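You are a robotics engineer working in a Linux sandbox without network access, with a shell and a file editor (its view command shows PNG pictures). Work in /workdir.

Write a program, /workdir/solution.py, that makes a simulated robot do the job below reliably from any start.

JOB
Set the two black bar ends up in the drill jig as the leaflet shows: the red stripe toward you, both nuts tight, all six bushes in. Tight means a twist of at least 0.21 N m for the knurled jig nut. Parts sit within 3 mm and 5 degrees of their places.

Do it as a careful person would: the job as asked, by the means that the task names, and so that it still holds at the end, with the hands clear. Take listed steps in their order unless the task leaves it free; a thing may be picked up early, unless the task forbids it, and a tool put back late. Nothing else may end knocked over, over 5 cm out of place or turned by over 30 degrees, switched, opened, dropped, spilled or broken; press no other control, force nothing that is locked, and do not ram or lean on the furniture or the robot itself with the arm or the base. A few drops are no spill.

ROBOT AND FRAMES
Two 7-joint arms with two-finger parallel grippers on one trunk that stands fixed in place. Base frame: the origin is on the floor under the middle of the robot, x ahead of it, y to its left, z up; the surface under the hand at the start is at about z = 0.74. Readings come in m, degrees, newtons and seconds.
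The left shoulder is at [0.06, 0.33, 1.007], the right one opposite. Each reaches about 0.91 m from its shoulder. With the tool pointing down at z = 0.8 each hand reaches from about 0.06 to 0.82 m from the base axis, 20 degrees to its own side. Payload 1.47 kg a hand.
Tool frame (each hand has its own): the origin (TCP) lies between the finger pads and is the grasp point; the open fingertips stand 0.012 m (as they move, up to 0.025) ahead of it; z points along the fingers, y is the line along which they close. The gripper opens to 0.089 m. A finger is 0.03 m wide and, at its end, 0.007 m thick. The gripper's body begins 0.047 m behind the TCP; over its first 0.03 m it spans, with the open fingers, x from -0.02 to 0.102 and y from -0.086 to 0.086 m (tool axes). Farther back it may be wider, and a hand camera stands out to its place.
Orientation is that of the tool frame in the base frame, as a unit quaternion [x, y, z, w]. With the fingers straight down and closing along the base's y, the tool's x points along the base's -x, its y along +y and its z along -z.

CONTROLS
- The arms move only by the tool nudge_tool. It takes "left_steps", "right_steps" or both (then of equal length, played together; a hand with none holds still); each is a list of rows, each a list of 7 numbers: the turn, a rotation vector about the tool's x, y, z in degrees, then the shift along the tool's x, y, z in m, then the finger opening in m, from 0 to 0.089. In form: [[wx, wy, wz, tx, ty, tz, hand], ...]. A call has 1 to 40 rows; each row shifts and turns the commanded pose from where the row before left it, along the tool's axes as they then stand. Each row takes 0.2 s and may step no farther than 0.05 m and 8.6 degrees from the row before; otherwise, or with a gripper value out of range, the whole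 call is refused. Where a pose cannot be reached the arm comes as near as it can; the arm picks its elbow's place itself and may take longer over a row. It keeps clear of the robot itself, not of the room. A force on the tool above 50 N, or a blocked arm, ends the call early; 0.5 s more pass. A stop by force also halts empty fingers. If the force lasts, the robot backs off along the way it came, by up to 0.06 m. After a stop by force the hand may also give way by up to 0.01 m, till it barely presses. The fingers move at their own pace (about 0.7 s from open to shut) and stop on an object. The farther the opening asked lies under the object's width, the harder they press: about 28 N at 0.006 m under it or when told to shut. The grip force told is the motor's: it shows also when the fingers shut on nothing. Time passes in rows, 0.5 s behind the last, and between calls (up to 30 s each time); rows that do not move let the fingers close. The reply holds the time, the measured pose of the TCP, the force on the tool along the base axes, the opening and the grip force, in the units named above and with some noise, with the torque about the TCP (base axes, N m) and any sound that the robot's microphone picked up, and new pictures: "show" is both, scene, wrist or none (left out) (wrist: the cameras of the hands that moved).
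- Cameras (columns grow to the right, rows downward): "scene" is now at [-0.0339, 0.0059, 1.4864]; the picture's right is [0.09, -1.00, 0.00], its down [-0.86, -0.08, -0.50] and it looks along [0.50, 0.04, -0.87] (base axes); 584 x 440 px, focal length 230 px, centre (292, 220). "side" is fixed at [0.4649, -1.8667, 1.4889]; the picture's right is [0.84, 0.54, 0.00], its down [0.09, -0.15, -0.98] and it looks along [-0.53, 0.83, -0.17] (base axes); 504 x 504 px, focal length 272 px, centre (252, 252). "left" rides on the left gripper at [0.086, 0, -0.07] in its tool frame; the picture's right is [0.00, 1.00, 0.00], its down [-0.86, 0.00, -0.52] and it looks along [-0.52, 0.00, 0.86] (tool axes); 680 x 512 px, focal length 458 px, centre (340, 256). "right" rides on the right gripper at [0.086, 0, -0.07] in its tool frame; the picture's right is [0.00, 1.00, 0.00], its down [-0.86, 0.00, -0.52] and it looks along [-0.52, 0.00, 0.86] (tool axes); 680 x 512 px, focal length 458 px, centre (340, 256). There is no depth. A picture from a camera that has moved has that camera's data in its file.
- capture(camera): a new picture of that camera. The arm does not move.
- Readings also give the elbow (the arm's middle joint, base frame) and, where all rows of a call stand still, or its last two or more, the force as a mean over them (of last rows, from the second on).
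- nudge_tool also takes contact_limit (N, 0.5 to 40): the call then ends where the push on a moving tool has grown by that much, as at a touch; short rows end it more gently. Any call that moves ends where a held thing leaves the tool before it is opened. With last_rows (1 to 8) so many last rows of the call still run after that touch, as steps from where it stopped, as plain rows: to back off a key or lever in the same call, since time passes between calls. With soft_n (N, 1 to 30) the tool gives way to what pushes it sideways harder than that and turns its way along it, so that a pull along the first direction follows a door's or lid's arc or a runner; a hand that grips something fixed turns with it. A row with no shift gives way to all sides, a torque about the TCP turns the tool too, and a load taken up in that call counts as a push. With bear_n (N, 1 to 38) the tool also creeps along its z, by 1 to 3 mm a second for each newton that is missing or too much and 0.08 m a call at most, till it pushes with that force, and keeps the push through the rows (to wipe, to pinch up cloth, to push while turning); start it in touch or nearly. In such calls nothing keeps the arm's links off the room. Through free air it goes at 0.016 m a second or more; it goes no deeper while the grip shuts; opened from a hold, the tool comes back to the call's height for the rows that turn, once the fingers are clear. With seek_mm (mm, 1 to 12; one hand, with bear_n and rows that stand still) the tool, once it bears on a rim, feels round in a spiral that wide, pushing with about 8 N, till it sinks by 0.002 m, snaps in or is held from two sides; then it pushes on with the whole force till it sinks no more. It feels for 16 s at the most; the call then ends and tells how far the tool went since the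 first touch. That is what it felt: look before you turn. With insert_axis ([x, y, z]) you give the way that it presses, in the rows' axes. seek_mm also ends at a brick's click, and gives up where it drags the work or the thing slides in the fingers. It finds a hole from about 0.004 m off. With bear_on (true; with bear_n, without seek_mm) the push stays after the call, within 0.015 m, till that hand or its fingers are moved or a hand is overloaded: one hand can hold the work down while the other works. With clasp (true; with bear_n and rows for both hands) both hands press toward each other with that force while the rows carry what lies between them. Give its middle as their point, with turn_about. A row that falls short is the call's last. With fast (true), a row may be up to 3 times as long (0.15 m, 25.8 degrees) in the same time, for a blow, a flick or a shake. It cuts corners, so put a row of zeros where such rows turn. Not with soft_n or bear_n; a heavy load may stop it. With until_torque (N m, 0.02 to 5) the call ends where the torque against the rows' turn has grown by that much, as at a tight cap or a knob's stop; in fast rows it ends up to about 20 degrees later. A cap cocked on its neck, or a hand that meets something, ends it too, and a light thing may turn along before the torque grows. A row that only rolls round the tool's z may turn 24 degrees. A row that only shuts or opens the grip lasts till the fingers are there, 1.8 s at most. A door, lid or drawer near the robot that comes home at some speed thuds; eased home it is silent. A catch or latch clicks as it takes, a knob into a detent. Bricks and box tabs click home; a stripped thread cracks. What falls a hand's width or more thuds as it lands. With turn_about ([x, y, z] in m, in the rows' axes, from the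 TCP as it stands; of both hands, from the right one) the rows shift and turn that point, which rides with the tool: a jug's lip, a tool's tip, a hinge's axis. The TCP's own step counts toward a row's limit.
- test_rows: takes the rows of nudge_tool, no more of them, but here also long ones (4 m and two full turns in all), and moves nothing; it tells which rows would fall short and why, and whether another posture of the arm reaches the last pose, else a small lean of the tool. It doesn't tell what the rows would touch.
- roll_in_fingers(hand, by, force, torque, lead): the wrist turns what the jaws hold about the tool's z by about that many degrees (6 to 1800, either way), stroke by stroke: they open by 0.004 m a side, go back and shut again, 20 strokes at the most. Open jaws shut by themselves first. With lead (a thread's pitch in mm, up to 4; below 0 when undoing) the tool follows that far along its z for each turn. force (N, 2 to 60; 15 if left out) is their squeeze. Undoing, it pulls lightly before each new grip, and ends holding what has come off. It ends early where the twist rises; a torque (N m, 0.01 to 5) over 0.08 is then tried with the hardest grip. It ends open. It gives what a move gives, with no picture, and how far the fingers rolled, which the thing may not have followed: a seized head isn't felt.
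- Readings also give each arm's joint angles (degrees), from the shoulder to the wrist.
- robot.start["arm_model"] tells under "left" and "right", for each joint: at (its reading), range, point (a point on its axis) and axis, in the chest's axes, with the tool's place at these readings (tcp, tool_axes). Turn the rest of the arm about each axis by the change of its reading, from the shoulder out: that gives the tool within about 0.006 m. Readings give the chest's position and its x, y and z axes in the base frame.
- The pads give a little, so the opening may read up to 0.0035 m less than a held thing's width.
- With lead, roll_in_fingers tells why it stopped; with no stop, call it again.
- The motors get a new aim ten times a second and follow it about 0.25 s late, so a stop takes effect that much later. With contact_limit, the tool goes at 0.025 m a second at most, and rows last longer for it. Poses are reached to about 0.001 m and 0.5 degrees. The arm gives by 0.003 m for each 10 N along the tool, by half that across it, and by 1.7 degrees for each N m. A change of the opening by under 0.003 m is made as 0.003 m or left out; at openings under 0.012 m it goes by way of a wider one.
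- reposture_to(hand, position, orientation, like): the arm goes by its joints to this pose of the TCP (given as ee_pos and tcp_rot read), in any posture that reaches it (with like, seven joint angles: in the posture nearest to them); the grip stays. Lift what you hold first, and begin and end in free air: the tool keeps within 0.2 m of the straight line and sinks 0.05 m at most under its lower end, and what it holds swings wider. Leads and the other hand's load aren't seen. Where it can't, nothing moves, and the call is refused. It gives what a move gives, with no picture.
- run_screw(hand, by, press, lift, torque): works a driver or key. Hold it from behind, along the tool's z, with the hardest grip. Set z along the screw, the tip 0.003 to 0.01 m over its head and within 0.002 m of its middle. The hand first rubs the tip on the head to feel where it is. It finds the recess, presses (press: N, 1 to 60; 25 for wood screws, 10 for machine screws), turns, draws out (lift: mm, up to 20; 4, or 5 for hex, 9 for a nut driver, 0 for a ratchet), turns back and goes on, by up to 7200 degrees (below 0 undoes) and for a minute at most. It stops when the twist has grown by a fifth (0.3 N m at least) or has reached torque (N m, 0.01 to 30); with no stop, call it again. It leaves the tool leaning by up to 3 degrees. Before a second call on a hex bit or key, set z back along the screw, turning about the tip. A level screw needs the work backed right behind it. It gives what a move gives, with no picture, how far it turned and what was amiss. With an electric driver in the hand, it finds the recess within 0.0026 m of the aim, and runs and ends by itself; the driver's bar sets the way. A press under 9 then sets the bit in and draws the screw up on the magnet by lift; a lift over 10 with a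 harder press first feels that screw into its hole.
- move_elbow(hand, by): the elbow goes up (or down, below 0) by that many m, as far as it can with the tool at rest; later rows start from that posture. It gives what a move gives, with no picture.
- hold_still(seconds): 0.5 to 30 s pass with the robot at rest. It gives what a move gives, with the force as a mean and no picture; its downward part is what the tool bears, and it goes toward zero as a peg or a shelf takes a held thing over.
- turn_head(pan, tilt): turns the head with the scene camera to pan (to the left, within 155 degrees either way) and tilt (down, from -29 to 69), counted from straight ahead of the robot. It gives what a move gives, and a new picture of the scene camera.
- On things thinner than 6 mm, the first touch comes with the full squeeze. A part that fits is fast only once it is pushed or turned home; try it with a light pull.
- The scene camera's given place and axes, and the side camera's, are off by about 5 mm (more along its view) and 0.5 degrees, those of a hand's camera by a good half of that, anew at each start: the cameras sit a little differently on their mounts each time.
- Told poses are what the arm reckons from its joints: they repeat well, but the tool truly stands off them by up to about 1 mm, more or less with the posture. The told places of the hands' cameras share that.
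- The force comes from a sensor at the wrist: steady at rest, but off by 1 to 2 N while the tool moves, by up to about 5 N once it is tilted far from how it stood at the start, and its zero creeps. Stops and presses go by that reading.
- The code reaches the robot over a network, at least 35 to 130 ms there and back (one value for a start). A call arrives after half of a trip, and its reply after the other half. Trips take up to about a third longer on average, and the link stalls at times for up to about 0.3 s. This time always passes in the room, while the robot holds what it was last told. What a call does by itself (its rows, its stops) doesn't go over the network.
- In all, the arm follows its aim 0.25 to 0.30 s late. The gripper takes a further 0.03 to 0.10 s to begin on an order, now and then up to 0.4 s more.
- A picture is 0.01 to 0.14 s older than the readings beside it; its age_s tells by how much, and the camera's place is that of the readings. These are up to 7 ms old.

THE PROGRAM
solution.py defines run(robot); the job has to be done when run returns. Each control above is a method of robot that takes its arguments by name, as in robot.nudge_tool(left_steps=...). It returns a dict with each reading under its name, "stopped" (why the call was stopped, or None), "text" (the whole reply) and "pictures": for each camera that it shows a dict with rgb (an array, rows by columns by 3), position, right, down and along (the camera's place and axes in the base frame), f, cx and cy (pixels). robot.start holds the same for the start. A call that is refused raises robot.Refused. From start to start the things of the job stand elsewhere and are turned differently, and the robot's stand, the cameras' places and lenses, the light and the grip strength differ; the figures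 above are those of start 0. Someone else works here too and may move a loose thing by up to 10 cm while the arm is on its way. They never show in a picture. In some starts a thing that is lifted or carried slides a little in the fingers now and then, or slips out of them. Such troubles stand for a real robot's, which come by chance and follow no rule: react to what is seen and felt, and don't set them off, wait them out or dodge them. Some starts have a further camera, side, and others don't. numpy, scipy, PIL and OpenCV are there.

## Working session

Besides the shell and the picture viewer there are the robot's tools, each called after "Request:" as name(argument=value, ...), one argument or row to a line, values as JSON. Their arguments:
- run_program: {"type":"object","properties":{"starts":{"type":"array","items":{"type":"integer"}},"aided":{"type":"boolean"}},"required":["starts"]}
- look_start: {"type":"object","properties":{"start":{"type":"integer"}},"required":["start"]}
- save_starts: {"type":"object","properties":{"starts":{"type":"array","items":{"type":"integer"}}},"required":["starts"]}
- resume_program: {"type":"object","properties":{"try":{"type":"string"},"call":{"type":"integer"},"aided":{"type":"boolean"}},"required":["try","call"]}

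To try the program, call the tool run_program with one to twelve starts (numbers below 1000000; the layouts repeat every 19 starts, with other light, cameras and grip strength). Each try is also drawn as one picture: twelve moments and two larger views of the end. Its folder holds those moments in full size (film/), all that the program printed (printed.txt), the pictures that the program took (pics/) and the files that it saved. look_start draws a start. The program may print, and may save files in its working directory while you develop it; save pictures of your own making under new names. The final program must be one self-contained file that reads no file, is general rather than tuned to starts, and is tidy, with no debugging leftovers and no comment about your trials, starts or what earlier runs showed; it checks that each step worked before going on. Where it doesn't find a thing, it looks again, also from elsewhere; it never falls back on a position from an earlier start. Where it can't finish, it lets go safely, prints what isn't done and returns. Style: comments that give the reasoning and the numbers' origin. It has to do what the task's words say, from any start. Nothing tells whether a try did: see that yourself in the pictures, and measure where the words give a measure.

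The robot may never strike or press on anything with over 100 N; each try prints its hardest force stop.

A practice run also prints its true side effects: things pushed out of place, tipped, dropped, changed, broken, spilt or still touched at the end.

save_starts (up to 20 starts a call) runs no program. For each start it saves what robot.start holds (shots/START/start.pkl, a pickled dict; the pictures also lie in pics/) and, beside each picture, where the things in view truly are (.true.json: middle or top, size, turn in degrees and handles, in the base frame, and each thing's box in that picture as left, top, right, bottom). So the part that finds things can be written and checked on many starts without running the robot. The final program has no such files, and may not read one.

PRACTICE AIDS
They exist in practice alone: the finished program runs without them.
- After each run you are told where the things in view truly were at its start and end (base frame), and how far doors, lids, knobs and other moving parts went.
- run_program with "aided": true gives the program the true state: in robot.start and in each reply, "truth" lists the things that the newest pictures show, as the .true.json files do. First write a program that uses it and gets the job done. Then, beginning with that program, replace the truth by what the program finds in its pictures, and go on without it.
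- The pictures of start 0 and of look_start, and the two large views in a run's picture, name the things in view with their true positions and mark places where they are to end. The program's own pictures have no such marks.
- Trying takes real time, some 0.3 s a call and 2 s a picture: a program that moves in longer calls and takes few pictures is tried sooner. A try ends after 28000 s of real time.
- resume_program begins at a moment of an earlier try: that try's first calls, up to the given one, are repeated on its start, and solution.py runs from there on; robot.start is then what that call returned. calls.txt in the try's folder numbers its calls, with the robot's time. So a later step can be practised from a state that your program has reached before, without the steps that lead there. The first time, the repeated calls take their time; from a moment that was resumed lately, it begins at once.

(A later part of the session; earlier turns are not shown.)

Request:
run_program(
  starts=[31,32,33,34,35,36,37,38,39,40],
)

```text
start 31: the program ran to its end; ended at 748 s after 406 calls; force stops 0; side effects: none; picture: runs/015_start31/film.png
truly, at the start (base frame, m): jig bridge plate middle [0.379, 0.159, 0.746], turned -96.0 degrees; jig spigot middle [0.301, 0.333, 0.77], turned -91.0 degrees; jig saddle middle [0.444, 0.308, 0.754], turned -89.0 degrees; black bar end middle [0.393, 0.447, 0.763], turned -113.0 degrees; jig sleeve middle [0.602, 0.155, 0.757], turned -104.0 degrees; thick washer middle [0.301, 0.388, 0.772], turned -91.0 degrees; large drill bush middle [0.299, 0.203, 0.762], turned -91.0 degrees; middle drill bush middle [0.3, 0.243, 0.762], turned -91.0 degrees; small drill bush middle [0.3, 0.283, 0.762], turned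 -91.0 degrees; jig saddle middle [0.509, 0.002, 0.754], turned -42.0 degrees; black bar end middle [0.539, -0.077, 0.763], turned 164.0 degrees; jig sleeve middle [0.614, 0.079, 0.757], turned -156.0 degrees; large drill bush middle [0.299, 0.163, 0.762], turned -91.0 degrees; middle drill bush middle [0.298, 0.123, 0.762], turned -91.0 degrees; small drill bush middle [0.298, 0.083, 0.762], turned -91.0 degrees; knurled jig nut middle [0.577, 0.339, 0.748], turned -176.0 degrees
truly, at the end (base frame, m): jig bridge plate middle [0.522, 0.16, 0.801], turned -90.0 degrees; jig spigot middle [0.47, 0.195, 0.768], turned -135.0 degrees; jig saddle middle [0.522, 0.195, 0.766], turned -90.0 degrees; black bar end middle [0.526, 0.195, 0.794], turned 0.0 degrees; jig spigot middle [0.47, 0.125, 0.768], turned -60.0 degrees; jig saddle middle [0.522, 0.125, 0.766], turned -90.0 degrees; black bar end middle [0.526, 0.125, 0.794], turned 0.0 degrees; jig sleeve middle [0.522, 0.078, 0.777], turned -149.0 degrees; thick washer middle [0.522, 0.078, 0.809], turned -60.0 degrees; large drill bush middle [0.299, 0.163, 0.762], turned -91.0 degrees; middle drill bush middle [0.298, 0.123, 0.762], turned -91.0 degrees; small drill bush middle [0.298, 0.083, 0.762], turned -91.0 degrees; knurled jig nut middle [0.522, 0.242, 0.828], turned 167.0 degrees; knurled jig nut middle [0.522, 0.078, 0.828], turned 93.0 degrees; masking plug middle [0.315, -0.407, 0.758], turned -90.0 degrees; masking plug middle [0.315, -0.361, 0.758], turned -90.0 degrees
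Trying to tighten the left nut: no hand can reach it.
Trying to tighten the left nut: no hand can reach it.
Trying to tighten the left nut: no hand can reach it.
Trying to tighten the left nut: no hand can reach it.
Trying to tighten the left nut: no hand can reach it.
Trying to tighten the left nut: no hand can reach it.
Trying to tighten the left nut: no hand can reach it.
Giving up, since there is no way to tighten the left nut.  Not done: tighten the left nut; tighten the right nut; tighten the left nut; put in the left small bush; put in the right small bush; put in the left middle bush; put in the right middle bush; put in the left large bush; put in the right large bush.

start 32: the program ran to its end; ended at 830 s after 447 calls; force stops 0; side effects: none; picture: runs/015_start32/film.png
truly, at the start (base frame, m): jig bridge plate middle [0.396, -0.009, 0.746], turned -82.0 degrees; jig spigot middle [0.31, 0.219, 0.77], turned -95.0 degrees; jig saddle middle [0.454, 0.206, 0.754], turned 171.0 degrees; black bar end middle [0.465, 0.327, 0.763], turned -121.0 degrees; jig sleeve middle [0.552, 0.262, 0.757], turned -85.0 degrees; thick washer middle [0.315, 0.274, 0.772], turned -95.0 degrees; large drill bush middle [0.3, 0.09, 0.762], turned -95.0 degrees; middle drill bush middle [0.303, 0.129, 0.762], turned -95.0 degrees; small drill bush middle [0.306, 0.169, 0.762], turned -95.0 degrees; jig spigot middle [0.287, -0.08, 0.77], turned -95.0 degrees; jig saddle middle [0.613, -0.082, 0.754], turned 131.0 degrees; black bar end middle [0.459, -0.203, 0.763], turned 14.0 degrees; jig sleeve middle [0.629, -0.197, 0.757], turned 108.0 degrees; thick washer middle [0.282, -0.135, 0.772], turned -95.0 degrees; large drill bush middle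 [0.297, 0.05, 0.762], turned -95.0 degrees; middle drill bush middle [0.294, 0.01, 0.762], turned -95.0 degrees
truly, at the end (base frame, m): jig bridge plate middle [0.522, 0.061, 0.801], turned -90.0 degrees; jig spigot middle [0.47, 0.095, 0.768], turned -120.0 degrees; jig saddle middle [0.522, 0.095, 0.766], turned -90.0 degrees; black bar end middle [0.526, 0.095, 0.794], turned 0.0 degrees; jig sleeve middle [0.522, 0.142, 0.777], turned -71.0 degrees; thick washer middle [0.522, 0.142, 0.809], turned -120.0 degrees; large drill bush middle [0.3, 0.09, 0.762], turned -95.0 degrees; middle drill bush middle [0.303, 0.13, 0.762], turned -95.0 degrees; small drill bush middle [0.306, 0.169, 0.762], turned -95.0 degrees; jig spigot middle [0.47, 0.025, 0.768], turned -60.0 degrees; jig saddle middle [0.522, 0.025, 0.766], turned 90.0 degrees; black bar end middle [0.526, 0.025, 0.794], turned 0.0 degrees; jig sleeve middle [0.522, -0.021, 0.777], turned 131.0 degrees; thick washer middle [0.522, -0.022, 0.809], turned -105.0 degrees; large drill bush middle [0.297, 0.05, 0.762], turned -95.0 degrees; middle drill bush middle [0.294, 0.01, 0.762], turned -95.0 degrees
Trying to put in the left nut: the nut isn't where it was.
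Trying to tighten the left nut: no hand can reach it.
Trying to tighten the left nut: no hand can reach it.
Trying to tighten the left nut: no hand can reach it.
Trying to tighten the left nut: no hand can reach it.
Trying to tighten the left nut: no hand can reach it.
Trying to tighten the left nut: no hand can reach it.
Trying to tighten the left nut: no hand can reach it.
Giving up, since there is no way to tighten the left nut.  Not done: tighten the left nut; tighten the right nut; tighten the left nut; put in the left small bush; put in the right small bush; put in the left middle bush; put in the right middle bush; put in the left large bush; put in the right large bush.

start 33: the program ran to its end; ended at 628 s after 342 calls; force stops 0; side effects: none; picture: runs/015_start33/film.png
truly, at the start (base frame, m): jig bridge plate middle [0.338, 0.189, 0.746], turned 83.0 degrees; jig spigot middle [0.242, 0.284, 0.77], turned -90.0 degrees; jig saddle middle [0.566, 0.196, 0.754], turned -85.0 degrees; black bar end middle [0.461, 0.391, 0.763], turned -8.0 degrees; jig sleeve middle [0.565, 0.329, 0.757], turned -24.0 degrees; thick washer middle [0.242, 0.339, 0.772], turned -90.0 degrees; large drill bush middle [0.243, 0.154, 0.762], turned -90.0 degrees; jig spigot middle [0.243, -0.016, 0.77], turned -90.0 degrees; jig saddle middle [0.371, 0.019, 0.754], turned 21.0 degrees; black bar end middle [0.496, -0.062, 0.763], turned 7.0 degrees; jig sleeve middle [0.391, 0.331, 0.757], turned 2.0 degrees; thick washer middle [0.244, -0.071, 0.772], turned -90.0 degrees; large drill bush middle [0.243, 0.114, 0.762], turned -90.0 degrees; knurled jig nut middle [0.579, 0.124, 0.748], turned -24.0 degrees; jig parts block middle [0.243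, 0.134, 0.757], turned -90.0 degrees; wooden spindle middle [0.34, -0.19, 0.776], turned -90.0 degrees
truly, at the end (base frame, m): jig bridge plate middle [0.472, 0.16, 0.801], turned -90.0 degrees; jig spigot middle [0.42, 0.195, 0.768], turned -105.0 degrees; jig saddle middle [0.472, 0.195, 0.766], turned -90.0 degrees; black bar end middle [0.476, 0.195, 0.794], turned 0.0 degrees; jig sleeve middle [0.472, 0.078, 0.777], turned -40.0 degrees; thick washer middle [0.242, 0.339, 0.772], turned -90.0 degrees; large drill bush middle [0.243, 0.154, 0.762], turned -90.0 degrees; middle drill bush middle [0.242, 0.194, 0.762], turned -90.0 degrees; small drill bush middle [0.242, 0.234, 0.762], turned -90.0 degrees; jig spigot middle [0.42, 0.125, 0.768], turned -120.0 degrees; jig saddle middle [0.472, 0.125, 0.766], turned 90.0 degrees; black bar end middle [0.476, 0.125, 0.794], turned 0.0 degrees; thick washer middle [0.244, -0.071, 0.772], turned -90.0 degrees; large drill bush middle [0.243, 0.114, 0.762], turned -90.0 degrees; middle drill bush middle [0.243, 0.074, 0.762], turned -90.0 degrees; small drill bush middle [0.243, 0.034, 0.762], turned -90.0 degrees
Trying to put in the left washer: the right arm finds no clear way to [0.24 0.34 0.91].
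Trying to put in the left washer: the right arm finds no clear way to [0.24 0.34 0.91].
Trying to put in the left washer: the right arm finds no clear way to [0.24 0.34 0.91].
Trying to put in the left washer: the right arm finds no clear way to [0.24 0.34 0.91].
Trying to put in the left washer: the right arm finds no clear way to [0.24 0.34 0.91].
Trying to put in the left washer: the right arm finds no clear way to [0.24 0.34 0.91].
Trying to put in the left washer: the right arm finds no clear way to [0.24 0.34 0.91].
Giving up, since there is no way to put in the left washer.  Not done: put in the left washer; put in the right washer; put in the left nut; put in the right nut; tighten the left nut; tighten the right nut; tighten the left nut; put in the left small bush; put in the right small bush; put in the left middle bush; put in the right middle bush; put in the left large bush; put in the right large bush.

start 34: the program ran to its end; ended at 840 s after 433 calls; force stops 0; side effects: none; picture: runs/015_start34/film.png
truly, at the start (base frame, m): jig bridge plate middle [0.447, 0.073, 0.746], turned -91.0 degrees; jig spigot middle [0.349, 0.244, 0.77], turned -92.0 degrees; jig saddle middle [0.53, 0.268, 0.754], turned 102.0 degrees; black bar end middle [0.552, 0.347, 0.763], turned -170.0 degrees; jig sleeve middle [0.687, 0.128, 0.757], turned -57.0 degrees; thick washer middle [0.351, 0.299, 0.772], turned -92.0 degrees; large drill bush middle [0.346, 0.114, 0.762], turned -92.0 degrees; middle drill bush middle [0.347, 0.154, 0.762], turned -92.0 degrees; small drill bush middle [0.348, 0.194, 0.762], turned -92.0 degrees; jig saddle middle [0.379, -0.222, 0.754], turned -2.0 degrees; black bar end middle [0.476, -0.152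, 0.763], turned 7.0 degrees; jig sleeve middle [0.443, -0.096, 0.757], turned 27.0 degrees; large drill bush middle [0.344, 0.074, 0.762], turned -92.0 degrees; middle drill bush middle [0.343, 0.034, 0.762], turned -92.0 degrees; small drill bush middle [0.342, -0.006, 0.762], turned -92.0 degrees; knurled jig nut middle [0.67, 0.0, 0.748], turned 155.0 degrees
truly, at the end (base frame, m): jig bridge plate middle [0.572, 0.06, 0.801], turned -90.0 degrees; jig spigot middle [0.52, 0.095, 0.768], turned -120.0 degrees; jig saddle middle [0.572, 0.095, 0.766], turned 90.0 degrees; black bar end middle [0.576, 0.095, 0.794], turned 1.0 degrees; jig sleeve middle [0.572, 0.142, 0.777], turned -31.0 degrees; thick washer middle [0.572, 0.142, 0.809], turned 120.0 degrees; large drill bush middle [0.346, 0.115, 0.762], turned -92.0 degrees; middle drill bush middle [0.347, 0.155, 0.762], turned -92.0 degrees; small drill bush middle [0.348, 0.195, 0.762], turned -92.0 degrees; jig spigot middle [0.52, 0.025, 0.768], turned -59.0 degrees; jig saddle middle [0.572, 0.025, 0.766], turned 90.0 degrees; black bar end middle [0.576, 0.025, 0.794], turned 0.0 degrees; jig sleeve middle [0.572, -0.022, 0.777], turned 64.0 degrees; thick washer middle [0.567, -0.191, 0.742], turned 47.0 degrees; large drill bush middle [0.344, 0.075, 0.762], turned -92.0 degrees; middle drill bush middle [0.343, 0.035, 0.762], turned -92.0 degrees
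Trying to put in the left washer: the washer has left the fingers.
Trying to put in the left washer: the fingers shut to 16.4 mm on the washer.
Trying to put in the right washer: the washer has left the fingers.
Trying to put in the right washer: no hand can take the washer.
Trying to put in the right washer: no hand can take the washer.
Trying to put in the right washer: no hand can take the washer.
Trying to put in the right washer: no hand can take the washer.
Trying to put in the right washer: no hand can take the washer.
Trying to put in the right washer: no hand can take the washer.
Giving up, since there is no way to put in the right washer.  Not done: put in the right washer; put in the left nut; put in the right nut; tighten the left nut; tighten the right nut; tighten the left nut; put in the left small bush; put in the right small bush; put in the left middle bush; put in the right middle bush; put in the left large bush; put in the right large bush.

start 35: the program ran to its end; ended at 924 s after 477 calls; force stops 0; side effects: none; picture: runs/015_start35/film.png
truly, at the start (base frame, m): jig bridge plate middle [0.434, 0.045, 0.746], turned 84.0 degrees; jig spigot middle [0.353, 0.254, 0.77], turned -90.0 degrees; jig saddle middle [0.482, 0.403, 0.754], turned 10.0 degrees; black bar end middle [0.507, 0.249, 0.763], turned 163.0 degrees; jig sleeve middle [0.71, 0.251, 0.757], turned -109.0 degrees; thick washer middle [0.353, 0.309, 0.772], turned -90.0 degrees; large drill bush middle [0.354, 0.124, 0.762], turned -90.0 degrees; middle drill bush middle [0.354, 0.164, 0.762], turned -90.0 degrees; small drill bush middle [0.353, 0.204, 0.762], turned -90.0 degrees; jig spigot middle [0.355, -0.046, 0.77], turned -90.0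 degrees; jig saddle middle [0.662, 0.162, 0.754], turned 180.0 degrees; black bar end middle [0.537, -0.128, 0.763], turned -2.0 degrees; jig sleeve middle [0.389, -0.212, 0.757], turned -103.0 degrees; thick washer middle [0.356, -0.101, 0.772], turned -90.0 degrees; large drill bush middle [0.354, 0.084, 0.762], turned -90.0 degrees; middle drill bush middle [0.355, 0.044, 0.762], turned -90.0 degrees
truly, at the end (base frame, m): jig bridge plate middle [0.572, 0.06, 0.801], turned -90.0 degrees; jig spigot middle [0.52, 0.095, 0.768], turned -136.0 degrees; jig saddle middle [0.572, 0.095, 0.766], turned -90.0 degrees; black bar end middle [0.576, 0.095, 0.794], turned 0.0 degrees; jig sleeve middle [0.572, 0.142, 0.777], turned -114.0 degrees; thick washer middle [0.572, 0.142, 0.809], turned -105.0 degrees; large drill bush middle [0.354, 0.124, 0.762], turned -90.0 degrees; middle drill bush middle [0.354, 0.164, 0.762], turned -90.0 degrees; small drill bush middle [0.353, 0.204, 0.762], turned -90.0 degrees; jig spigot middle [0.52, 0.025, 0.768], turned -60.0 degrees; jig saddle middle [0.572, 0.025, 0.766], turned 90.0 degrees; black bar end middle [0.576, 0.025, 0.794], turned 0.0 degrees; jig sleeve middle [0.572, -0.021, 0.777], turned -51.0 degrees; thick washer middle [0.572, -0.022, 0.809], turned -60.0 degrees; large drill bush middle [0.354, 0.084, 0.762], turned -90.0 degrees; middle drill bush middle [0.355, 0.044, 0.762], turned -90.0 degrees
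Trying to put in the left saddle: the saddle isn't where it was.
Trying to tighten the left nut: no hand can reach it.
Trying to tighten the left nut: no hand can reach it.
Trying to tighten the left nut: no hand can reach it.
Trying to tighten the left nut: no hand can reach it.
Trying to tighten the left nut: no hand can reach it.
Trying to tighten the left nut: no hand can reach it.
Trying to tighten the left nut: no hand can reach it.
Giving up, since there is no way to tighten the left nut.  Not done: tighten the left nut; tighten the right nut; tighten the left nut; put in the left small bush; put in the right small bush; put in the left middle bush; put in the right middle bush; put in the left large bush; put in the right large bush.

start 36: the program ran to its end; ended at 971 s after 481 calls; force stops 0; side effects: none; picture: runs/015_start36/film.png
truly, at the start (base frame, m): jig bridge plate middle [0.364, 0.149, 0.746], turned -90.0 degrees; jig saddle middle [0.386, 0.383, 0.754], turned -159.0 degrees; black bar end middle [0.561, 0.344, 0.763], turned -15.0 degrees; jig sleeve middle [0.364, -0.088, 0.757], turned 162.0 degrees; jig saddle middle [0.534, -0.007, 0.754], turned -1.0 degrees; black bar end middle [0.485, -0.072, 0.763], turned -10.0 degrees; jig sleeve middle [0.516, 0.253, 0.757], turned 87.0 degrees; knurled jig nut middle [0.52, 0.472, 0.748], turned -25.0 degrees; knurled jig nut middle [0.63, 0.144, 0.748], turned 150.0 degrees; wooden spindle middle [0.39, -0.24, 0.776], turned -90.0 degrees; jig parts block middle [0.292, 0.081, 0.757], turned -92.0 degrees; wooden spindle middle [0.39, -0.305, 0.776], turned -90.0 degrees; masking cap middle [0.315, -0.264, 0.748], turned -90.0 degrees; stripped bar end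 middle [0.536, -0.234, 0.761], turned -180.0 degrees; stripped bar end middle [0.536, -0.3, 0.761], turned -180.0 degrees; masking cap middle [0.315, -0.33, 0.748], turned -90.0 degrees
truly, at the end (base frame, m): jig bridge plate middle [0.522, 0.111, 0.801], turned -90.0 degrees; jig spigot middle [0.47, 0.145, 0.768], turned -135.0 degrees; jig saddle middle [0.522, 0.145, 0.766], turned 90.0 degrees; black bar end middle [0.526, 0.145, 0.794], turned 0.0 degrees; jig sleeve middle [0.522, 0.029, 0.777], turned -158.0 degrees; thick washer middle [0.522, 0.192, 0.809], turned -120.0 degrees; jig spigot middle [0.47, 0.075, 0.768], turned -59.0 degrees; jig saddle middle [0.522, 0.075, 0.766], turned -90.0 degrees; black bar end middle [0.526, 0.075, 0.794], turned 0.0 degrees; thick washer middle [0.522, 0.028, 0.809], turned -75.0 degrees; middle drill bush middle [0.29, 0.021, 0.762], turned -92.0 degrees; small drill bush middle [0.288, -0.019, 0.762], turned -92.0 degrees; masking plug middle [0.315, -0.411, 0.758], turned -90.0 degrees; masking plug middle [0.315, -0.457, 0.758], turned -90.0 degrees; wooden spindle middle [0.39, -0.305, 0.776], turned -90.0 degrees; plug block middle [0.315, -0.48, 0.748], turned -90.0 degrees
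Trying to put in the right nut: the nut isn't where it was.
Trying to put in the right nut: the nut isn't where it was.
Trying to put in the right nut: the nut isn't where it was.
Trying to put in the right nut: the nut isn't where it was.
Trying to put in the right nut: the nut isn't where it was.
Trying to put in the right nut: the nut isn't where it was.
Trying to put in the right nut: the nut isn't where it was.
Giving up, since there is no way to put in the right nut.  Not done: put in the right nut; tighten the left nut; tighten the right nut; tighten the left nut; put in the left small bush; put in the right small bush; put in the left middle bush; put in the right middle bush; put in the left large bush; put in the right large bush.

start 37: the program ran to its end; ended at 830 s after 432 calls; force stops 0; side effects: none; picture: runs/015_start37/film.png
truly, at the start (base frame, m): jig bridge plate middle [0.357, 0.062, 0.746], turned -91.0 degrees; jig saddle middle [0.418, 0.422, 0.754], turned 104.0 degrees; black bar end middle [0.545, 0.411, 0.763], turned -125.0 degrees; jig sleeve middle [0.448, 0.319, 0.757], turned 129.0 degrees; jig spigot middle [0.287, -0.045, 0.77], turned -90.0 degrees; jig saddle middle [0.614, -0.094, 0.754], turned -166.0 degrees; black bar end middle [0.521, -0.101, 0.763], turned 77.0 degrees; jig sleeve middle [0.435, -0.057, 0.757], turned 71.0 degrees; knurled jig nut middle [0.616, 0.118, 0.748], turned -38.0 degrees; wooden spindle middle [0.39, -0.24, 0.776], turned -90.0 degrees; jig parts block middle [0.288, 0.105, 0.757], turned -90.0 degrees; wooden spindle middle [0.39, -0.305, 0.776], turned -90.0 degrees; masking cap middle [0.315, -0.264, 0.748], turned -90.0 degrees; stripped bar end middle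 [0.536, -0.234, 0.761], turned -180.0 degrees; stripped bar end middle [0.536, -0.3, 0.761], turned -180.0 degrees; masking cap middle [0.315, -0.33, 0.748], turned -90.0 degrees
truly, at the end (base frame, m): jig bridge plate middle [0.522, 0.11, 0.801], turned -90.0 degrees; jig spigot middle [0.47, 0.145, 0.768], turned -135.0 degrees; jig saddle middle [0.522, 0.145, 0.766], turned 90.0 degrees; black bar end middle [0.526, 0.145, 0.794], turned 0.0 degrees; thick washer middle [0.522, 0.192, 0.809], turned -105.0 degrees; large drill bush middle [0.288, 0.125, 0.762], turned -90.0 degrees; middle drill bush middle [0.288, 0.165, 0.762], turned -90.0 degrees; jig spigot middle [0.47, 0.075, 0.768], turned -59.0 degrees; jig saddle middle [0.522, 0.075, 0.766], turned -90.0 degrees; black bar end middle [0.526, 0.075, 0.794], turned 0.0 degrees; jig sleeve middle [0.522, 0.028, 0.777], turned 97.0 degrees; thick washer middle [0.522, 0.028, 0.809], turned -60.0 degrees; large drill bush middle [0.288, 0.085, 0.762], turned -90.0 degrees; middle drill bush middle [0.288, 0.045, 0.762], turned -90.0 degrees; small drill bush middle [0.287, 0.005, 0.762], turned -90.0 degrees; knurled jig nut middle [0.522, 0.192, 0.828], turned 115.0 degrees
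Trying to put in the left saddle: the saddle isn't where it was.
Trying to tighten the left nut: no hand can reach it.
Trying to tighten the left nut: no hand can reach it.
Trying to tighten the left nut: no hand can reach it.
Trying to tighten the left nut: no hand can reach it.
Trying to tighten the left nut: no hand can reach it.
Trying to tighten the left nut: no hand can reach it.
Trying to tighten the left nut: no hand can reach it.
Giving up, since there is no way to tighten the left nut.  Not done: tighten the left nut; tighten the right nut; tighten the left nut; put in the left small bush; put in the right small bush; put in the left middle bush; put in the right middle bush; put in the left large bush; put in the right large bush.

start 38: the program ran to its end; ended at 807 s after 424 calls; force stops 0; side effects: none; picture: runs/015_start38/film.png
truly, at the start (base frame, m): jig bridge plate middle [0.351, 0.14, 0.746], turned -101.0 degrees; jig spigot middle [0.245, 0.175, 0.77], turned -87.0 degrees; jig saddle middle [0.569, 0.058, 0.754], turned 132.0 degrees; black bar end middle [0.472, 0.349, 0.763], turned 163.0 degrees; jig sleeve middle [0.52, 0.27, 0.757], turned -100.0 degrees; thick washer middle [0.242, 0.23, 0.772], turned -87.0 degrees; large drill bush middle [0.251, 0.045, 0.762], turned -87.0 degrees; jig spigot middle [0.26, -0.125, 0.77], turned -87.0 degrees; jig saddle middle [0.509, -0.048, 0.754], turned -167.0 degrees; black bar end middle [0.425, -0.117, 0.763], turned -3.0 degrees; jig sleeve middle [0.294, 0.277, 0.757], turned 162.0 degrees; thick washer middle [0.263, -0.179, 0.772], turned -87.0 degrees; large drill bush middle [0.254, 0.005, 0.762], turned -87.0 degrees; middle drill bush middle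 [0.256, -0.035, 0.762], turned -87.0 degrees; knurled jig nut middle [0.334, 0.417, 0.748], turned -76.0 degrees; knurled jig nut middle [0.337, -0.191, 0.748], turned 20.0 degrees
truly, at the end (base frame, m): jig bridge plate middle [0.472, 0.11, 0.801], turned -90.0 degrees; jig spigot middle [0.42, 0.145, 0.768], turned -120.0 degrees; jig saddle middle [0.472, 0.145, 0.766], turned 90.0 degrees; black bar end middle [0.476, 0.145, 0.794], turned 0.0 degrees; jig sleeve middle [0.472, 0.028, 0.777], turned -112.0 degrees; thick washer middle [0.472, 0.192, 0.809], turned -106.0 degrees; large drill bush middle [0.251, 0.045, 0.762], turned -87.0 degrees; middle drill bush middle [0.249, 0.085, 0.762], turned -87.0 degrees; small drill bush middle [0.247, 0.125, 0.762], turned -87.0 degrees; jig spigot middle [0.42, 0.075, 0.768], turned -45.0 degrees; jig saddle middle [0.472, 0.076, 0.766], turned -90.0 degrees; black bar end middle [0.476, 0.075, 0.794], turned 0.0 degrees; jig sleeve middle [0.472, 0.193, 0.777], turned -153.0 degrees; thick washer middle [0.472, 0.028, 0.809], turned -75.0 degrees; large drill bush middle [0.254, 0.005, 0.762], turned -87.0 degrees; middle drill bush middle [0.256, -0.035, 0.762], turned -87.0 degrees
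Trying to put in the left nut: the nut isn't where it was.
Trying to tighten the left nut: no hand can reach it.
Trying to tighten the left nut: no hand can reach it.
Trying to tighten the left nut: no hand can reach it.
Trying to tighten the left nut: no hand can reach it.
Trying to tighten the left nut: no hand can reach it.
Trying to tighten the left nut: no hand can reach it.
Trying to tighten the left nut: no hand can reach it.
Giving up, since there is no way to tighten the left nut.  Not done: tighten the left nut; tighten the right nut; tighten the left nut; put in the left small bush; put in the right small bush; put in the left middle bush; put in the right middle bush; put in the left large bush; put in the right large bush.

start 39: the program ran to its end; ended at 729 s after 404 calls; force stops 0; side effects: none; picture: runs/015_start39/film.png
truly, at the start (base frame, m): jig bridge plate middle [0.339, 0.088, 0.746], turned -87.0 degrees; jig saddle middle [0.571, 0.064, 0.754], turned -120.0 degrees; black bar end middle [0.491, 0.427, 0.763], turned 20.0 degrees; jig sleeve middle [0.374, 0.349, 0.757], turned 151.0 degrees; jig saddle middle [0.331, -0.108, 0.754], turned 63.0 degrees; black bar end middle [0.478, -0.094, 0.763], turned 2.0 degrees; jig sleeve middle [0.458, -0.011, 0.757], turned -145.0 degrees; knurled jig nut middle [0.365, 0.284, 0.748], turned -74.0 degrees; stripped bar end middle [0.486, -0.234, 0.761], turned -180.0 degrees; jig parts block middle [0.251, 0.125, 0.757], turned -96.0 degrees; wooden spindle middle [0.34, -0.24, 0.776], turned -90.0 degrees; jig leaflet middle [0.743, 0.167, 0.873], turned -92.0 degrees; stripped bar end middle [0.486, -0.3, 0.761], turned -180.0 degrees; wooden spindle middle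 [0.34, -0.305, 0.776], turned -90.0 degrees; masking cap middle [0.265, -0.264, 0.748], turned -90.0 degrees
truly, at the end (base frame, m): jig bridge plate middle [0.472, 0.111, 0.801], turned -90.0 degrees; jig spigot middle [0.42, 0.145, 0.768], turned -165.0 degrees; jig saddle middle [0.472, 0.145, 0.766], turned -90.0 degrees; black bar end middle [0.476, 0.145, 0.794], turned 0.0 degrees; thick washer middle [0.472, 0.192, 0.809], turned -135.0 degrees; jig spigot middle [0.42, 0.075, 0.768], turned -60.0 degrees; jig saddle middle [0.472, 0.075, 0.766], turned 90.0 degrees; black bar end middle [0.476, 0.075, 0.794], turned 0.0 degrees; jig sleeve middle [0.472, 0.028, 0.777], turned -145.0 degrees; thick washer middle [0.472, 0.028, 0.809], turned -75.0 degrees; knurled jig nut middle [0.472, 0.192, 0.828], turned -89.0 degrees; knurled jig nut middle [0.472, 0.028, 0.828], turned 107.0 degrees; masking plug middle [0.265, -0.411, 0.758], turned -90.0 degrees; masking plug middle [0.265, -0.457, 0.758], turned -90.0 degrees; wooden spindle middle [0.34, -0.305, 0.776], turned -90.0 degrees; masking collar middle [0.34, -0.447, 0.744], turned -90.0 degrees
Trying to tighten the left nut: no hand can reach it.
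Trying to tighten the left nut: no hand can reach it.
Trying to tighten the left nut: no hand can reach it.
Trying to tighten the left nut: no hand can reach it.
Trying to tighten the left nut: no hand can reach it.
Trying to tighten the left nut: no hand can reach it.
Trying to tighten the left nut: no hand can reach it.
Giving up, since there is no way to tighten the left nut.  Not done: tighten the left nut; tighten the right nut; tighten the left nut; put in the left small bush; put in the right small bush; put in the left middle bush; put in the right middle bush; put in the left large bush; put in the right large bush.

start 40: the program ran to its end; ended at 757 s after 394 calls; force stops 0; side effects: none; picture: runs/015_start40/film.png
truly, at the start (base frame, m): jig bridge plate middle [0.431, 0.17, 0.746], turned -103.0 degrees; jig spigot middle [0.337, 0.363, 0.77], turned -89.0 degrees; jig saddle middle [0.441, 0.343, 0.754], turned 170.0 degrees; black bar end middle [0.607, 0.403, 0.763], turned 65.0 degrees; jig sleeve middle [0.684, 0.138, 0.757], turned -60.0 degrees; thick washer middle [0.336, 0.418, 0.772], turned -89.0 degrees; large drill bush middle [0.338, 0.233, 0.762], turned -89.0 degrees; middle drill bush middle [0.338, 0.273, 0.762], turned -89.0 degrees; small drill bush middle [0.337, 0.313, 0.762], turned -89.0 degrees; jig saddle middle [0.607, 0.012, 0.754], turned -18.0 degrees; black bar end middle [0.541, -0.068, 0.763], turned 0.0 degrees; jig sleeve middle [0.382, -0.085, 0.757], turned -49.0 degrees; large drill bush middle [0.339, 0.193, 0.762], turned -89.0 degrees; middle drill bush middle [0.339, 0.153, 0.762], turned -89.0 degrees; small drill bush middle [0.339, 0.113, 0.762], turned -89.0 degrees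; knurled jig nut middle [0.415, 0.413, 0.748], turned 170.0 degrees
truly, at the end (base frame, m): jig bridge plate middle [0.572, 0.16, 0.801], turned -90.0 degrees; jig spigot middle [0.52, 0.195, 0.768], turned -135.0 degrees; jig saddle middle [0.572, 0.195, 0.766], turned 90.0 degrees; black bar end middle [0.576, 0.195, 0.794], turned 0.0 degrees; large drill bush middle [0.338, 0.233, 0.762], turned -89.0 degrees; middle drill bush middle [0.338, 0.273, 0.762], turned -89.0 degrees; small drill bush middle [0.337, 0.313, 0.762], turned -89.0 degrees; jig spigot middle [0.52, 0.125, 0.768], turned -58.0 degrees; jig saddle middle [0.572, 0.125, 0.766], turned -90.0 degrees; black bar end middle [0.576, 0.125, 0.794], turned 0.0 degrees; jig sleeve middle [0.572, 0.078, 0.777], turned 0.0 degrees; thick washer middle [0.572, 0.078, 0.809], turned -60.0 degrees; large drill bush middle [0.338, 0.193, 0.762], turned -89.0 degrees; middle drill bush middle [0.339, 0.153, 0.762], turned -89.0 degrees; small drill bush middle [0.339, 0.113, 0.762], turned -89.0 degrees; knurled jig nut middle [0.572, 0.242, 0.828], turned 152.0 degrees
Trying to tighten the left nut: no hand can reach it.
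Trying to tighten the left nut: no hand can reach it.
Trying to tighten the left nut: no hand can reach it.
Trying to tighten the left nut: no hand can reach it.
Trying to tighten the left nut: no hand can reach it.
Trying to tighten the left nut: no hand can reach it.
Trying to tighten the left nut: no hand can reach it.
Giving up, since there is no way to tighten the left nut.  Not done: tighten the left nut; tighten the right nut; tighten the left nut; put in the left small bush; put in the right small bush; put in the left middle bush; put in the right middle bush; put in the left large bush; put in the right large bush.
```

```bash
cd /workdir && ls runs/015_start34 | head -30; echo; grep -n "washer" runs/015_start34/log.txt | head -60
```

```text
calls.txt
film
film.png
fits.pkl
log.txt
pics
printed.txt
solution.py
state_110.z
state_162.z
state_187.z
state_209.z
state_232.z
state_257.z
state_339.z
state_40.z
state_62.z
state_86.z
views.pkl

467:== carry_out put in the left washer
469:== reach_for washer[350.4 299.9 770.3]
474:  f171 reach_for washer v[54] share 0.89 moved [ 0.26 -0.62  0.07 -0.   -0.   -0.  ]
475:  f172 reach_for washer v[54] share 0.89 moved [-0.01 -0.    0.02 -0.   -0.    0.  ]
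478:  f173 reach_for washer v[54, 55] share 0.92 moved [-0.32  0.01  0.7  -0.   -0.   -0.  ]
479:  f174 reach_for washer v[55] share 0.96 moved [ 0.01 -0.07  0.03 -0.   -0.    0.  ]
487:!!  Trying to put in the left washer: the washer has left the fingers.
507:   stock [('nut', [700, -40, 740]), ('nut', [629, -202, 740]), ('washer', [487, 174, 741])]
508:== reach_for washer[487.1 174.3 740.7]
513:  f188 reach_for washer v[63] share 0.78 moved [-0.22 -0.08 -0.03  1.29  0.46  0.01]
514:  f189 reach_for washer v[63] share 0.80 moved [-0.03  0.04 -0.02 -0.   -0.    0.  ]
517:  f190 reach_for washer v[63, 64] share 0.76 moved [-0.18 -0.18  0.05 -1.1   1.61 -0.  ]
518:  f191 reach_for washer v[64] share 0.66 moved [-0.06  0.06  0.04  0.   -0.    0.  ]
522:!!  Trying to put in the left washer: the fingers shut to 16.4 mm on the washer.
549:   stock [('nut', [699, -39, 741]), ('nut', [628, -202, 740]), ('washer', [484, 171, 741])]
550:== reach_for washer[484.5 171.  740.5]
555:  f206 reach_for washer v[75] share 0.71 moved [-0.42 -0.12  0.05  0.18  1.37 -0.05]
556:  f207 reach_for washer v[75] share 0.71 moved [-0.05 -0.01 -0.03 -0.   -0.    0.  ]
559:  f208 reach_for washer v[75, 76] share 0.73 moved [-0.07 -0.11  0.28  0.35  0.82 -0.  ]
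560:  f209 reach_for washer v[76] share 0.76 moved [-0.02  0.04  0.03 -0.    0.   -0.  ]
570:  f210 see_hold washer v[77] share 0.91 moved [ 0.07 -0.11  0.34  0.29  0.59  0.  ]
581:  f212 confirm washer v[78] share 0.69 moved [-0.13  0.04  1.    0.71 -0.22 -0.  ]
582:  f213 confirm washer v[78] share 0.72 moved [-0.39  0.04 -1.63  0.71 -0.11 -0.  ]
583:  f214 confirm washer v[78] share 0.32 moved [ 0.02 -0.36 -0.38  1.22 -0.11  0.  ]
584:  f215 confirm washer v[78] share 0.20 moved [-0.02  0.57 -0.17 -0.31 -0.21 -0.  ]
585:  f216 confirm washer v[78] share 0.27 moved [ 0.21  0.67  0.66  0.47 -0.48 -0.  ]
588:== carry_out put in the right washer
590:== reach_for washer[ 339.  -108.9  771. ]
595:  f217 reach_for washer v[79] share 0.79 moved [ 0.2  -1.32  0.22  0.    0.   -0.  ]
596:  f218 reach_for washer v[79] share 0.79 moved [-0.01 -0.    0.08  0.   -0.   -0.  ]
599:  f219 reach_for washer v[79, 80] share 0.80 moved [-0.06  0.02 -0.32  0.   -0.   -0.  ]
600:  f220 reach_for washer v[80] share 0.82 moved [ 0.04  0.   -0.08 -0.    0.    0.  ]
608:!!  Trying to put in the right washer: the washer has left the fingers.
622:   stock [('nut', [700, -40, 740]), ('nut', [628, -202, 740]), ('washer', [567, -190, 739])]
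623:== move_aside washer[ 566.8 -190.4  738.7]
624:!!  Trying to put in the right washer: no hand can take the washer.
644:   stock [('nut', [699, -39, 740]), ('nut', [628, -201, 740]), ('washer', [567, -190, 739])]
645:== move_aside washer[ 566.7 -190.2  738.5]
646:!!  Trying to put in the right washer: no hand can take the washer.
668:   stock [('nut', [700, -40, 740]), ('nut', [629, -202, 740]), ('washer', [567, -191, 739])]
669:== move_aside washer[ 567.4 -190.8  738.5]
670:!!  Trying to put in the right washer: no hand can take the washer.
684:   stock [('nut', [700, -40, 740]), ('nut', [629, -202, 740]), ('washer', [567, -191, 738])]
685:== move_aside washer[ 566.9 -190.8  738.2]
686:!!  Trying to put in the right washer: no hand can take the washer.
700:   stock [('nut', [700, -40, 740]), ('nut', [628, -202, 740]), ('washer', [567, -190, 739])]
701:== move_aside washer[ 566.9 -190.5  738.6]
702:!!  Trying to put in the right washer: no hand can take the washer.
722:   stock [('nut', [699, -39, 740]), ('nut', [628, -201, 740]), ('washer', [567, -190, 739])]
723:== move_aside washer[ 566.7 -190.   738.9]
724:!!  Trying to put in the right washer: no hand can take the washer.
725:!!  Giving up, since there is no way to put in the right washer.  Not done: put in the right washer; put in the left nut; put in the right nut; tighten the left nut; tighten the right nut; tighten the left nut; put in the left small bush; put in the right small bush; put in the left middle bush; put in the right middle bush; put in the left large bush; put in the right large bush.
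```

```bash
cd /workdir && awk '/carry_out put in the left washer/{f=1} f' runs/015_start34/log.txt | cut -c1-230 | head -75
```

```text
== carry_out put in the left washer
   state 257
== reach_for washer[350.4 299.9 770.3]
   c258 l nudge2  t470 [572.2  49.7 910.1] F [ 0.9  1.  -0.5] w29.6 q3 -18  
   c259 l repos  t472 [350.8 300.2 910.2] F [ 0.9  0.8 -0.2] w29.6 q3 40  
   c260 l nudge6 {'contact_limit': 6} t474 [350.5 299.8 884.5] F [ 0.9  1.  -0.2] w29.6 q3 42  
   c261 l nudge1 {'show': 'wrist'} t475 [350.5 299.9 884.6] F [ 0.9  1.  -0.2] w29.6 q3 42  
  f171 reach_for washer v[54] share 0.89 moved [ 0.26 -0.62  0.07 -0.   -0.   -0.  ]
  f172 reach_for washer v[54] share 0.89 moved [-0.01 -0.    0.02 -0.   -0.    0.  ]
   c262 l nudge16 {'contact_limit': 6} t479 [350.4 299.9 807.3] F [ 0.7  0.9 -0.2] w29.6 q3 52  
   c263 l nudge1 {'show': 'wrist'} t480 [350.7 299.8 807.7] F [ 0.7  1.  -0.2] w29.6 q3 52  
  f173 reach_for washer v[54, 55] share 0.92 moved [-0.32  0.01  0.7  -0.   -0.   -0.  ]
  f174 reach_for washer v[55] share 0.96 moved [ 0.01 -0.07  0.03 -0.   -0.    0.  ]
   c264 l nudge1  t481 [350.7 299.8 807.6] F [ 0.7  0.9 -0.2] w29.6 q3 52  
   c265 l nudge5 {'contact_limit': 6} t482 [349.7 299.5 795.5] F [0.6 1.2 0.3] w29.6 q3 54  
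   c266 l nudge2  t484 [350.4 300.2 795.6] F [ 0.7  0.9 -0.3] w22.0 q3 54  
   c267 l nudge5  t485 [350.1 299.8 813.5] F [ 0.6  0.9 -0.1] w22.0 q3 51  
   c268 l nudge4  t486 [350.  300.5 909.6] F [ 0.8  1.2 -0.5] w22.0 q3 40  
== insert
   c269 l repos  t489 [492.  180.9 946.7] F [ 0.7  0.3 -2.9] w16.4 q3 -10 STOP stopped (left hand): the held thing left the tool; the commanded pose is now the measured one {'heard': 'thud', 'stopped (left hand)': 'the held thing 
!!  Trying to put in the left washer: the washer has left the fingers.
== free_hand
   c270 l nudge2  t490 [492.  182.1 950.3] F [ 0.7  0.9 -0.2] w23.2 q3 -10  
== survey
   c271 l nudge2  t491 [491.9 182.1 950.3] F [ 0.6  1.  -0.2] w88.8 q3 -10  
   c272 l repos  t497 [ 470.4  298.1 1079.8] F [0.5 1.1 0. ] w88.8 q3 37  
   c273 l nudge1 {'show': 'wrist'} t498 [ 470.4  298.1 1079.7] F [0.5 1.3 0. ] w88.8 q3 37  
   c274 l repos  t499 [ 469.9   79.2 1080. ] F [ 0.3  1.5 -0.2] w88.8 q3 60  
   c275 l nudge1 {'show': 'wrist'} t500 [ 470.1   79.7 1080. ] F [0.5 1.2 0.1] w88.8 q3 60  
   c276 l repos  t505 [ 469.5  -50.1 1080.1] F [ 0.8  0.8 -0.3] w88.8 q3 0  
   c277 l nudge1 {'show': 'wrist'} t506 [ 469.4  -50.  1080.4] F [ 0.8  0.8 -0.4] w88.8 q3 0  
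   c278 l repos  t507 [ 470.1  200.2 1080.1] F [ 0.9  0.6 -0.5] w88.8 q3 1  
   c279 l nudge1 {'show': 'wrist'} t508 [ 470.   200.3 1080. ] F [ 0.9  0.6 -0.4] w88.8 q3 1  
  f175 find_block block v[56, 57, 58, 59] share 0.86 moved [ 0.81  0.    0.43 -0.    0.   -0.61]
   c280 l repos  t516 [486.6 175.2 880.5] F [0.8 1.  0. ] w88.8 q3 -28  
   c281 l nudge1 {'show': 'wrist'} t517 [487.  174.4 880.3] F [ 0.7  1.  -0.1] w88.8 q3 -28  
   c282 l repos  t520 [486.9 174.7 880.2] F [ 0.7  0.8 -0.1] w88.8 q3 -29  
   c283 l nudge1 {'show': 'wrist'} t520 [486.9 174.5 880.2] F [ 0.6  0.7 -0.1] w88.8 q3 -29  
   c284 l repos  t524 [487.4 174.9 880.2] F [ 0.7  0.8 -0.2] w88.8 q3 -40  
   c285 l nudge1 {'show': 'wrist'} t524 [487.3 174.8 880.2] F [ 0.6  0.9 -0.3] w88.8 q3 -40  
   stock [('nut', [700, -40, 740]), ('nut', [629, -202, 740]), ('washer', [487, 174, 741])]
== reach_for washer[487.1 174.3 740.7]
   c286 l nudge2  t527 [487.3 174.8 880.2] F [ 0.7  0.9 -0.3] w30.4 q3 -40  
   c287 l repos  t531 [486.7 174.5 910.4] F [ 0.7  0.8 -0.2] w30.4 q3 -31  
   c288 l nudge11 {'contact_limit': 6} t534 [487.4 175.  855.8] F [0.6 0.9 0. ] w30.4 q3 -38  
   c289 l nudge1 {'show': 'wrist'} t534 [487.4 175.  856.1] F [ 0.6  0.8 -0.1] w30.4 q3 -38  
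  f188 reach_for washer v[63] share 0.78 moved [-0.22 -0.08 -0.03  1.29  0.46  0.01]
  f189 reach_for washer v[63] share 0.80 moved [-0.03  0.04 -0.02 -0.   -0.    0.  ]
   c290 l nudge16 {'contact_limit': 6} t538 [486.9 173.7 779.3] F [ 0.7  0.8 -0.2] w30.4 q3 -32  
   c291 l nudge1 {'show': 'wrist'} t539 [487.1 173.7 779.4] F [ 0.8  0.9 -0.1] w30.4 q3 -32  
  f190 reach_for washer v[63, 64] share 0.76 moved [-0.18 -0.18  0.05 -1.1   1.61 -0.  ]
  f191 reach_for washer v[64] share 0.66 moved [-0.06  0.06  0.04  0.   -0.    0.  ]
   c292 l nudge1  t540 [487.4 173.5 779.4] F [ 0.9  0.9 -0.3] w30.4 q3 -31  
   c293 l nudge5 {'contact_limit': 6} t542 [487.7 174.9 766.5] F [ 0.6  1.  -0.1] w30.4 q3 -30  
   c294 l nudge2  t543 [488.5 175.1 769.5] F [0.7 0.9 0.6] w16.4 q3 -30 STOP stopped in row 2 (left hand): the held thing left the tool; the commanded pose is now the measured one 
!!  Trying to put in the left washer: the fingers shut to 16.4 mm on the washer.
== free_hand
   c295 l nudge2  t545 [488.6 175.1 769.5] F [0.8 0.9 0.1] w23.2 q3 -30  
   c296 l nudge6  t546 [488.7 176.  913.3] F [ 1.   0.8 -0.3] w23.2 q3 -34  
== survey
   c297 l nudge2  t548 [488.7 176.1 912.8] F [ 0.9  0.9 -0.2] w88.8 q3 -34  
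   c298 l repos  t551 [ 469.8  297.7 1080.1] F [ 0.5  0.8 -0.1] w88.8 q3 37  
   c299 l nudge1 {'show': 'wrist'} t552 [ 470.   297.5 1080.3] F [0.5 1.1 0. ] w88.8 q3 37  
   c300 l repos  t553 [ 470.1   79.1 1080.5] F [ 1.2  1.1 -0.1] w88.8 q3 61  
   c301 l nudge1 {'show': 'wrist'} t554 [ 469.7   79.7 1080. ] F [0.5 1.  0. ] w88.8 q3 60  
   c302 l repos  t559 [ 469.8  -50.2 1080.2] F [ 0.9  0.5 -0.3] w88.8 q3 3  
   c303 l nudge1 {'show': 'wrist'} t559 [ 470.   -50.  1080.1] F [ 1.   0.5 -0.3] w88.8 q3 3  
   c304 l repos  t562 [ 469.7  198.8 1079.5] F [ 1.2  0.4 -0.2] w88.8 q3 -5  
   c305 l nudge1 {'show': 'wrist'} t563 [ 470.5  200.5 1079.4] F [ 1.   0.4 -0.5] w88.8 q3 -5  
   c306 l repos  t568 [ 600.4  298.2 1080.1] F [0.4 1.1 0. ] w88.8 q3 -36  
   c307 l nudge1 {'show': 'wrist'} t569 [ 600.3  298.1 1080.1] F [0.5 1.  0. ] w88.8 q3 -36  
   c308 l repos  t570 [ 599.7   79.  1080.3] F [0.3 0.7 0.2] w88.8 q3 -36  
   c309 l nudge1 {'show': 'wrist'} t571 [ 599.7   79.6 1080.3] F [0.4 1.1 0.1] w88.8 q3 -36  
   c310 l repos  t576 [ 599.8  200.2 1079.7] F [ 1.   0.7 -0.3] w88.8 q3 -40  
   c311 l nudge1 {'show': 'wrist'} t576 [ 599.9  200.3 1079.7] F [ 1.   0.5 -0.2] w88.8 q3 -40  
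```

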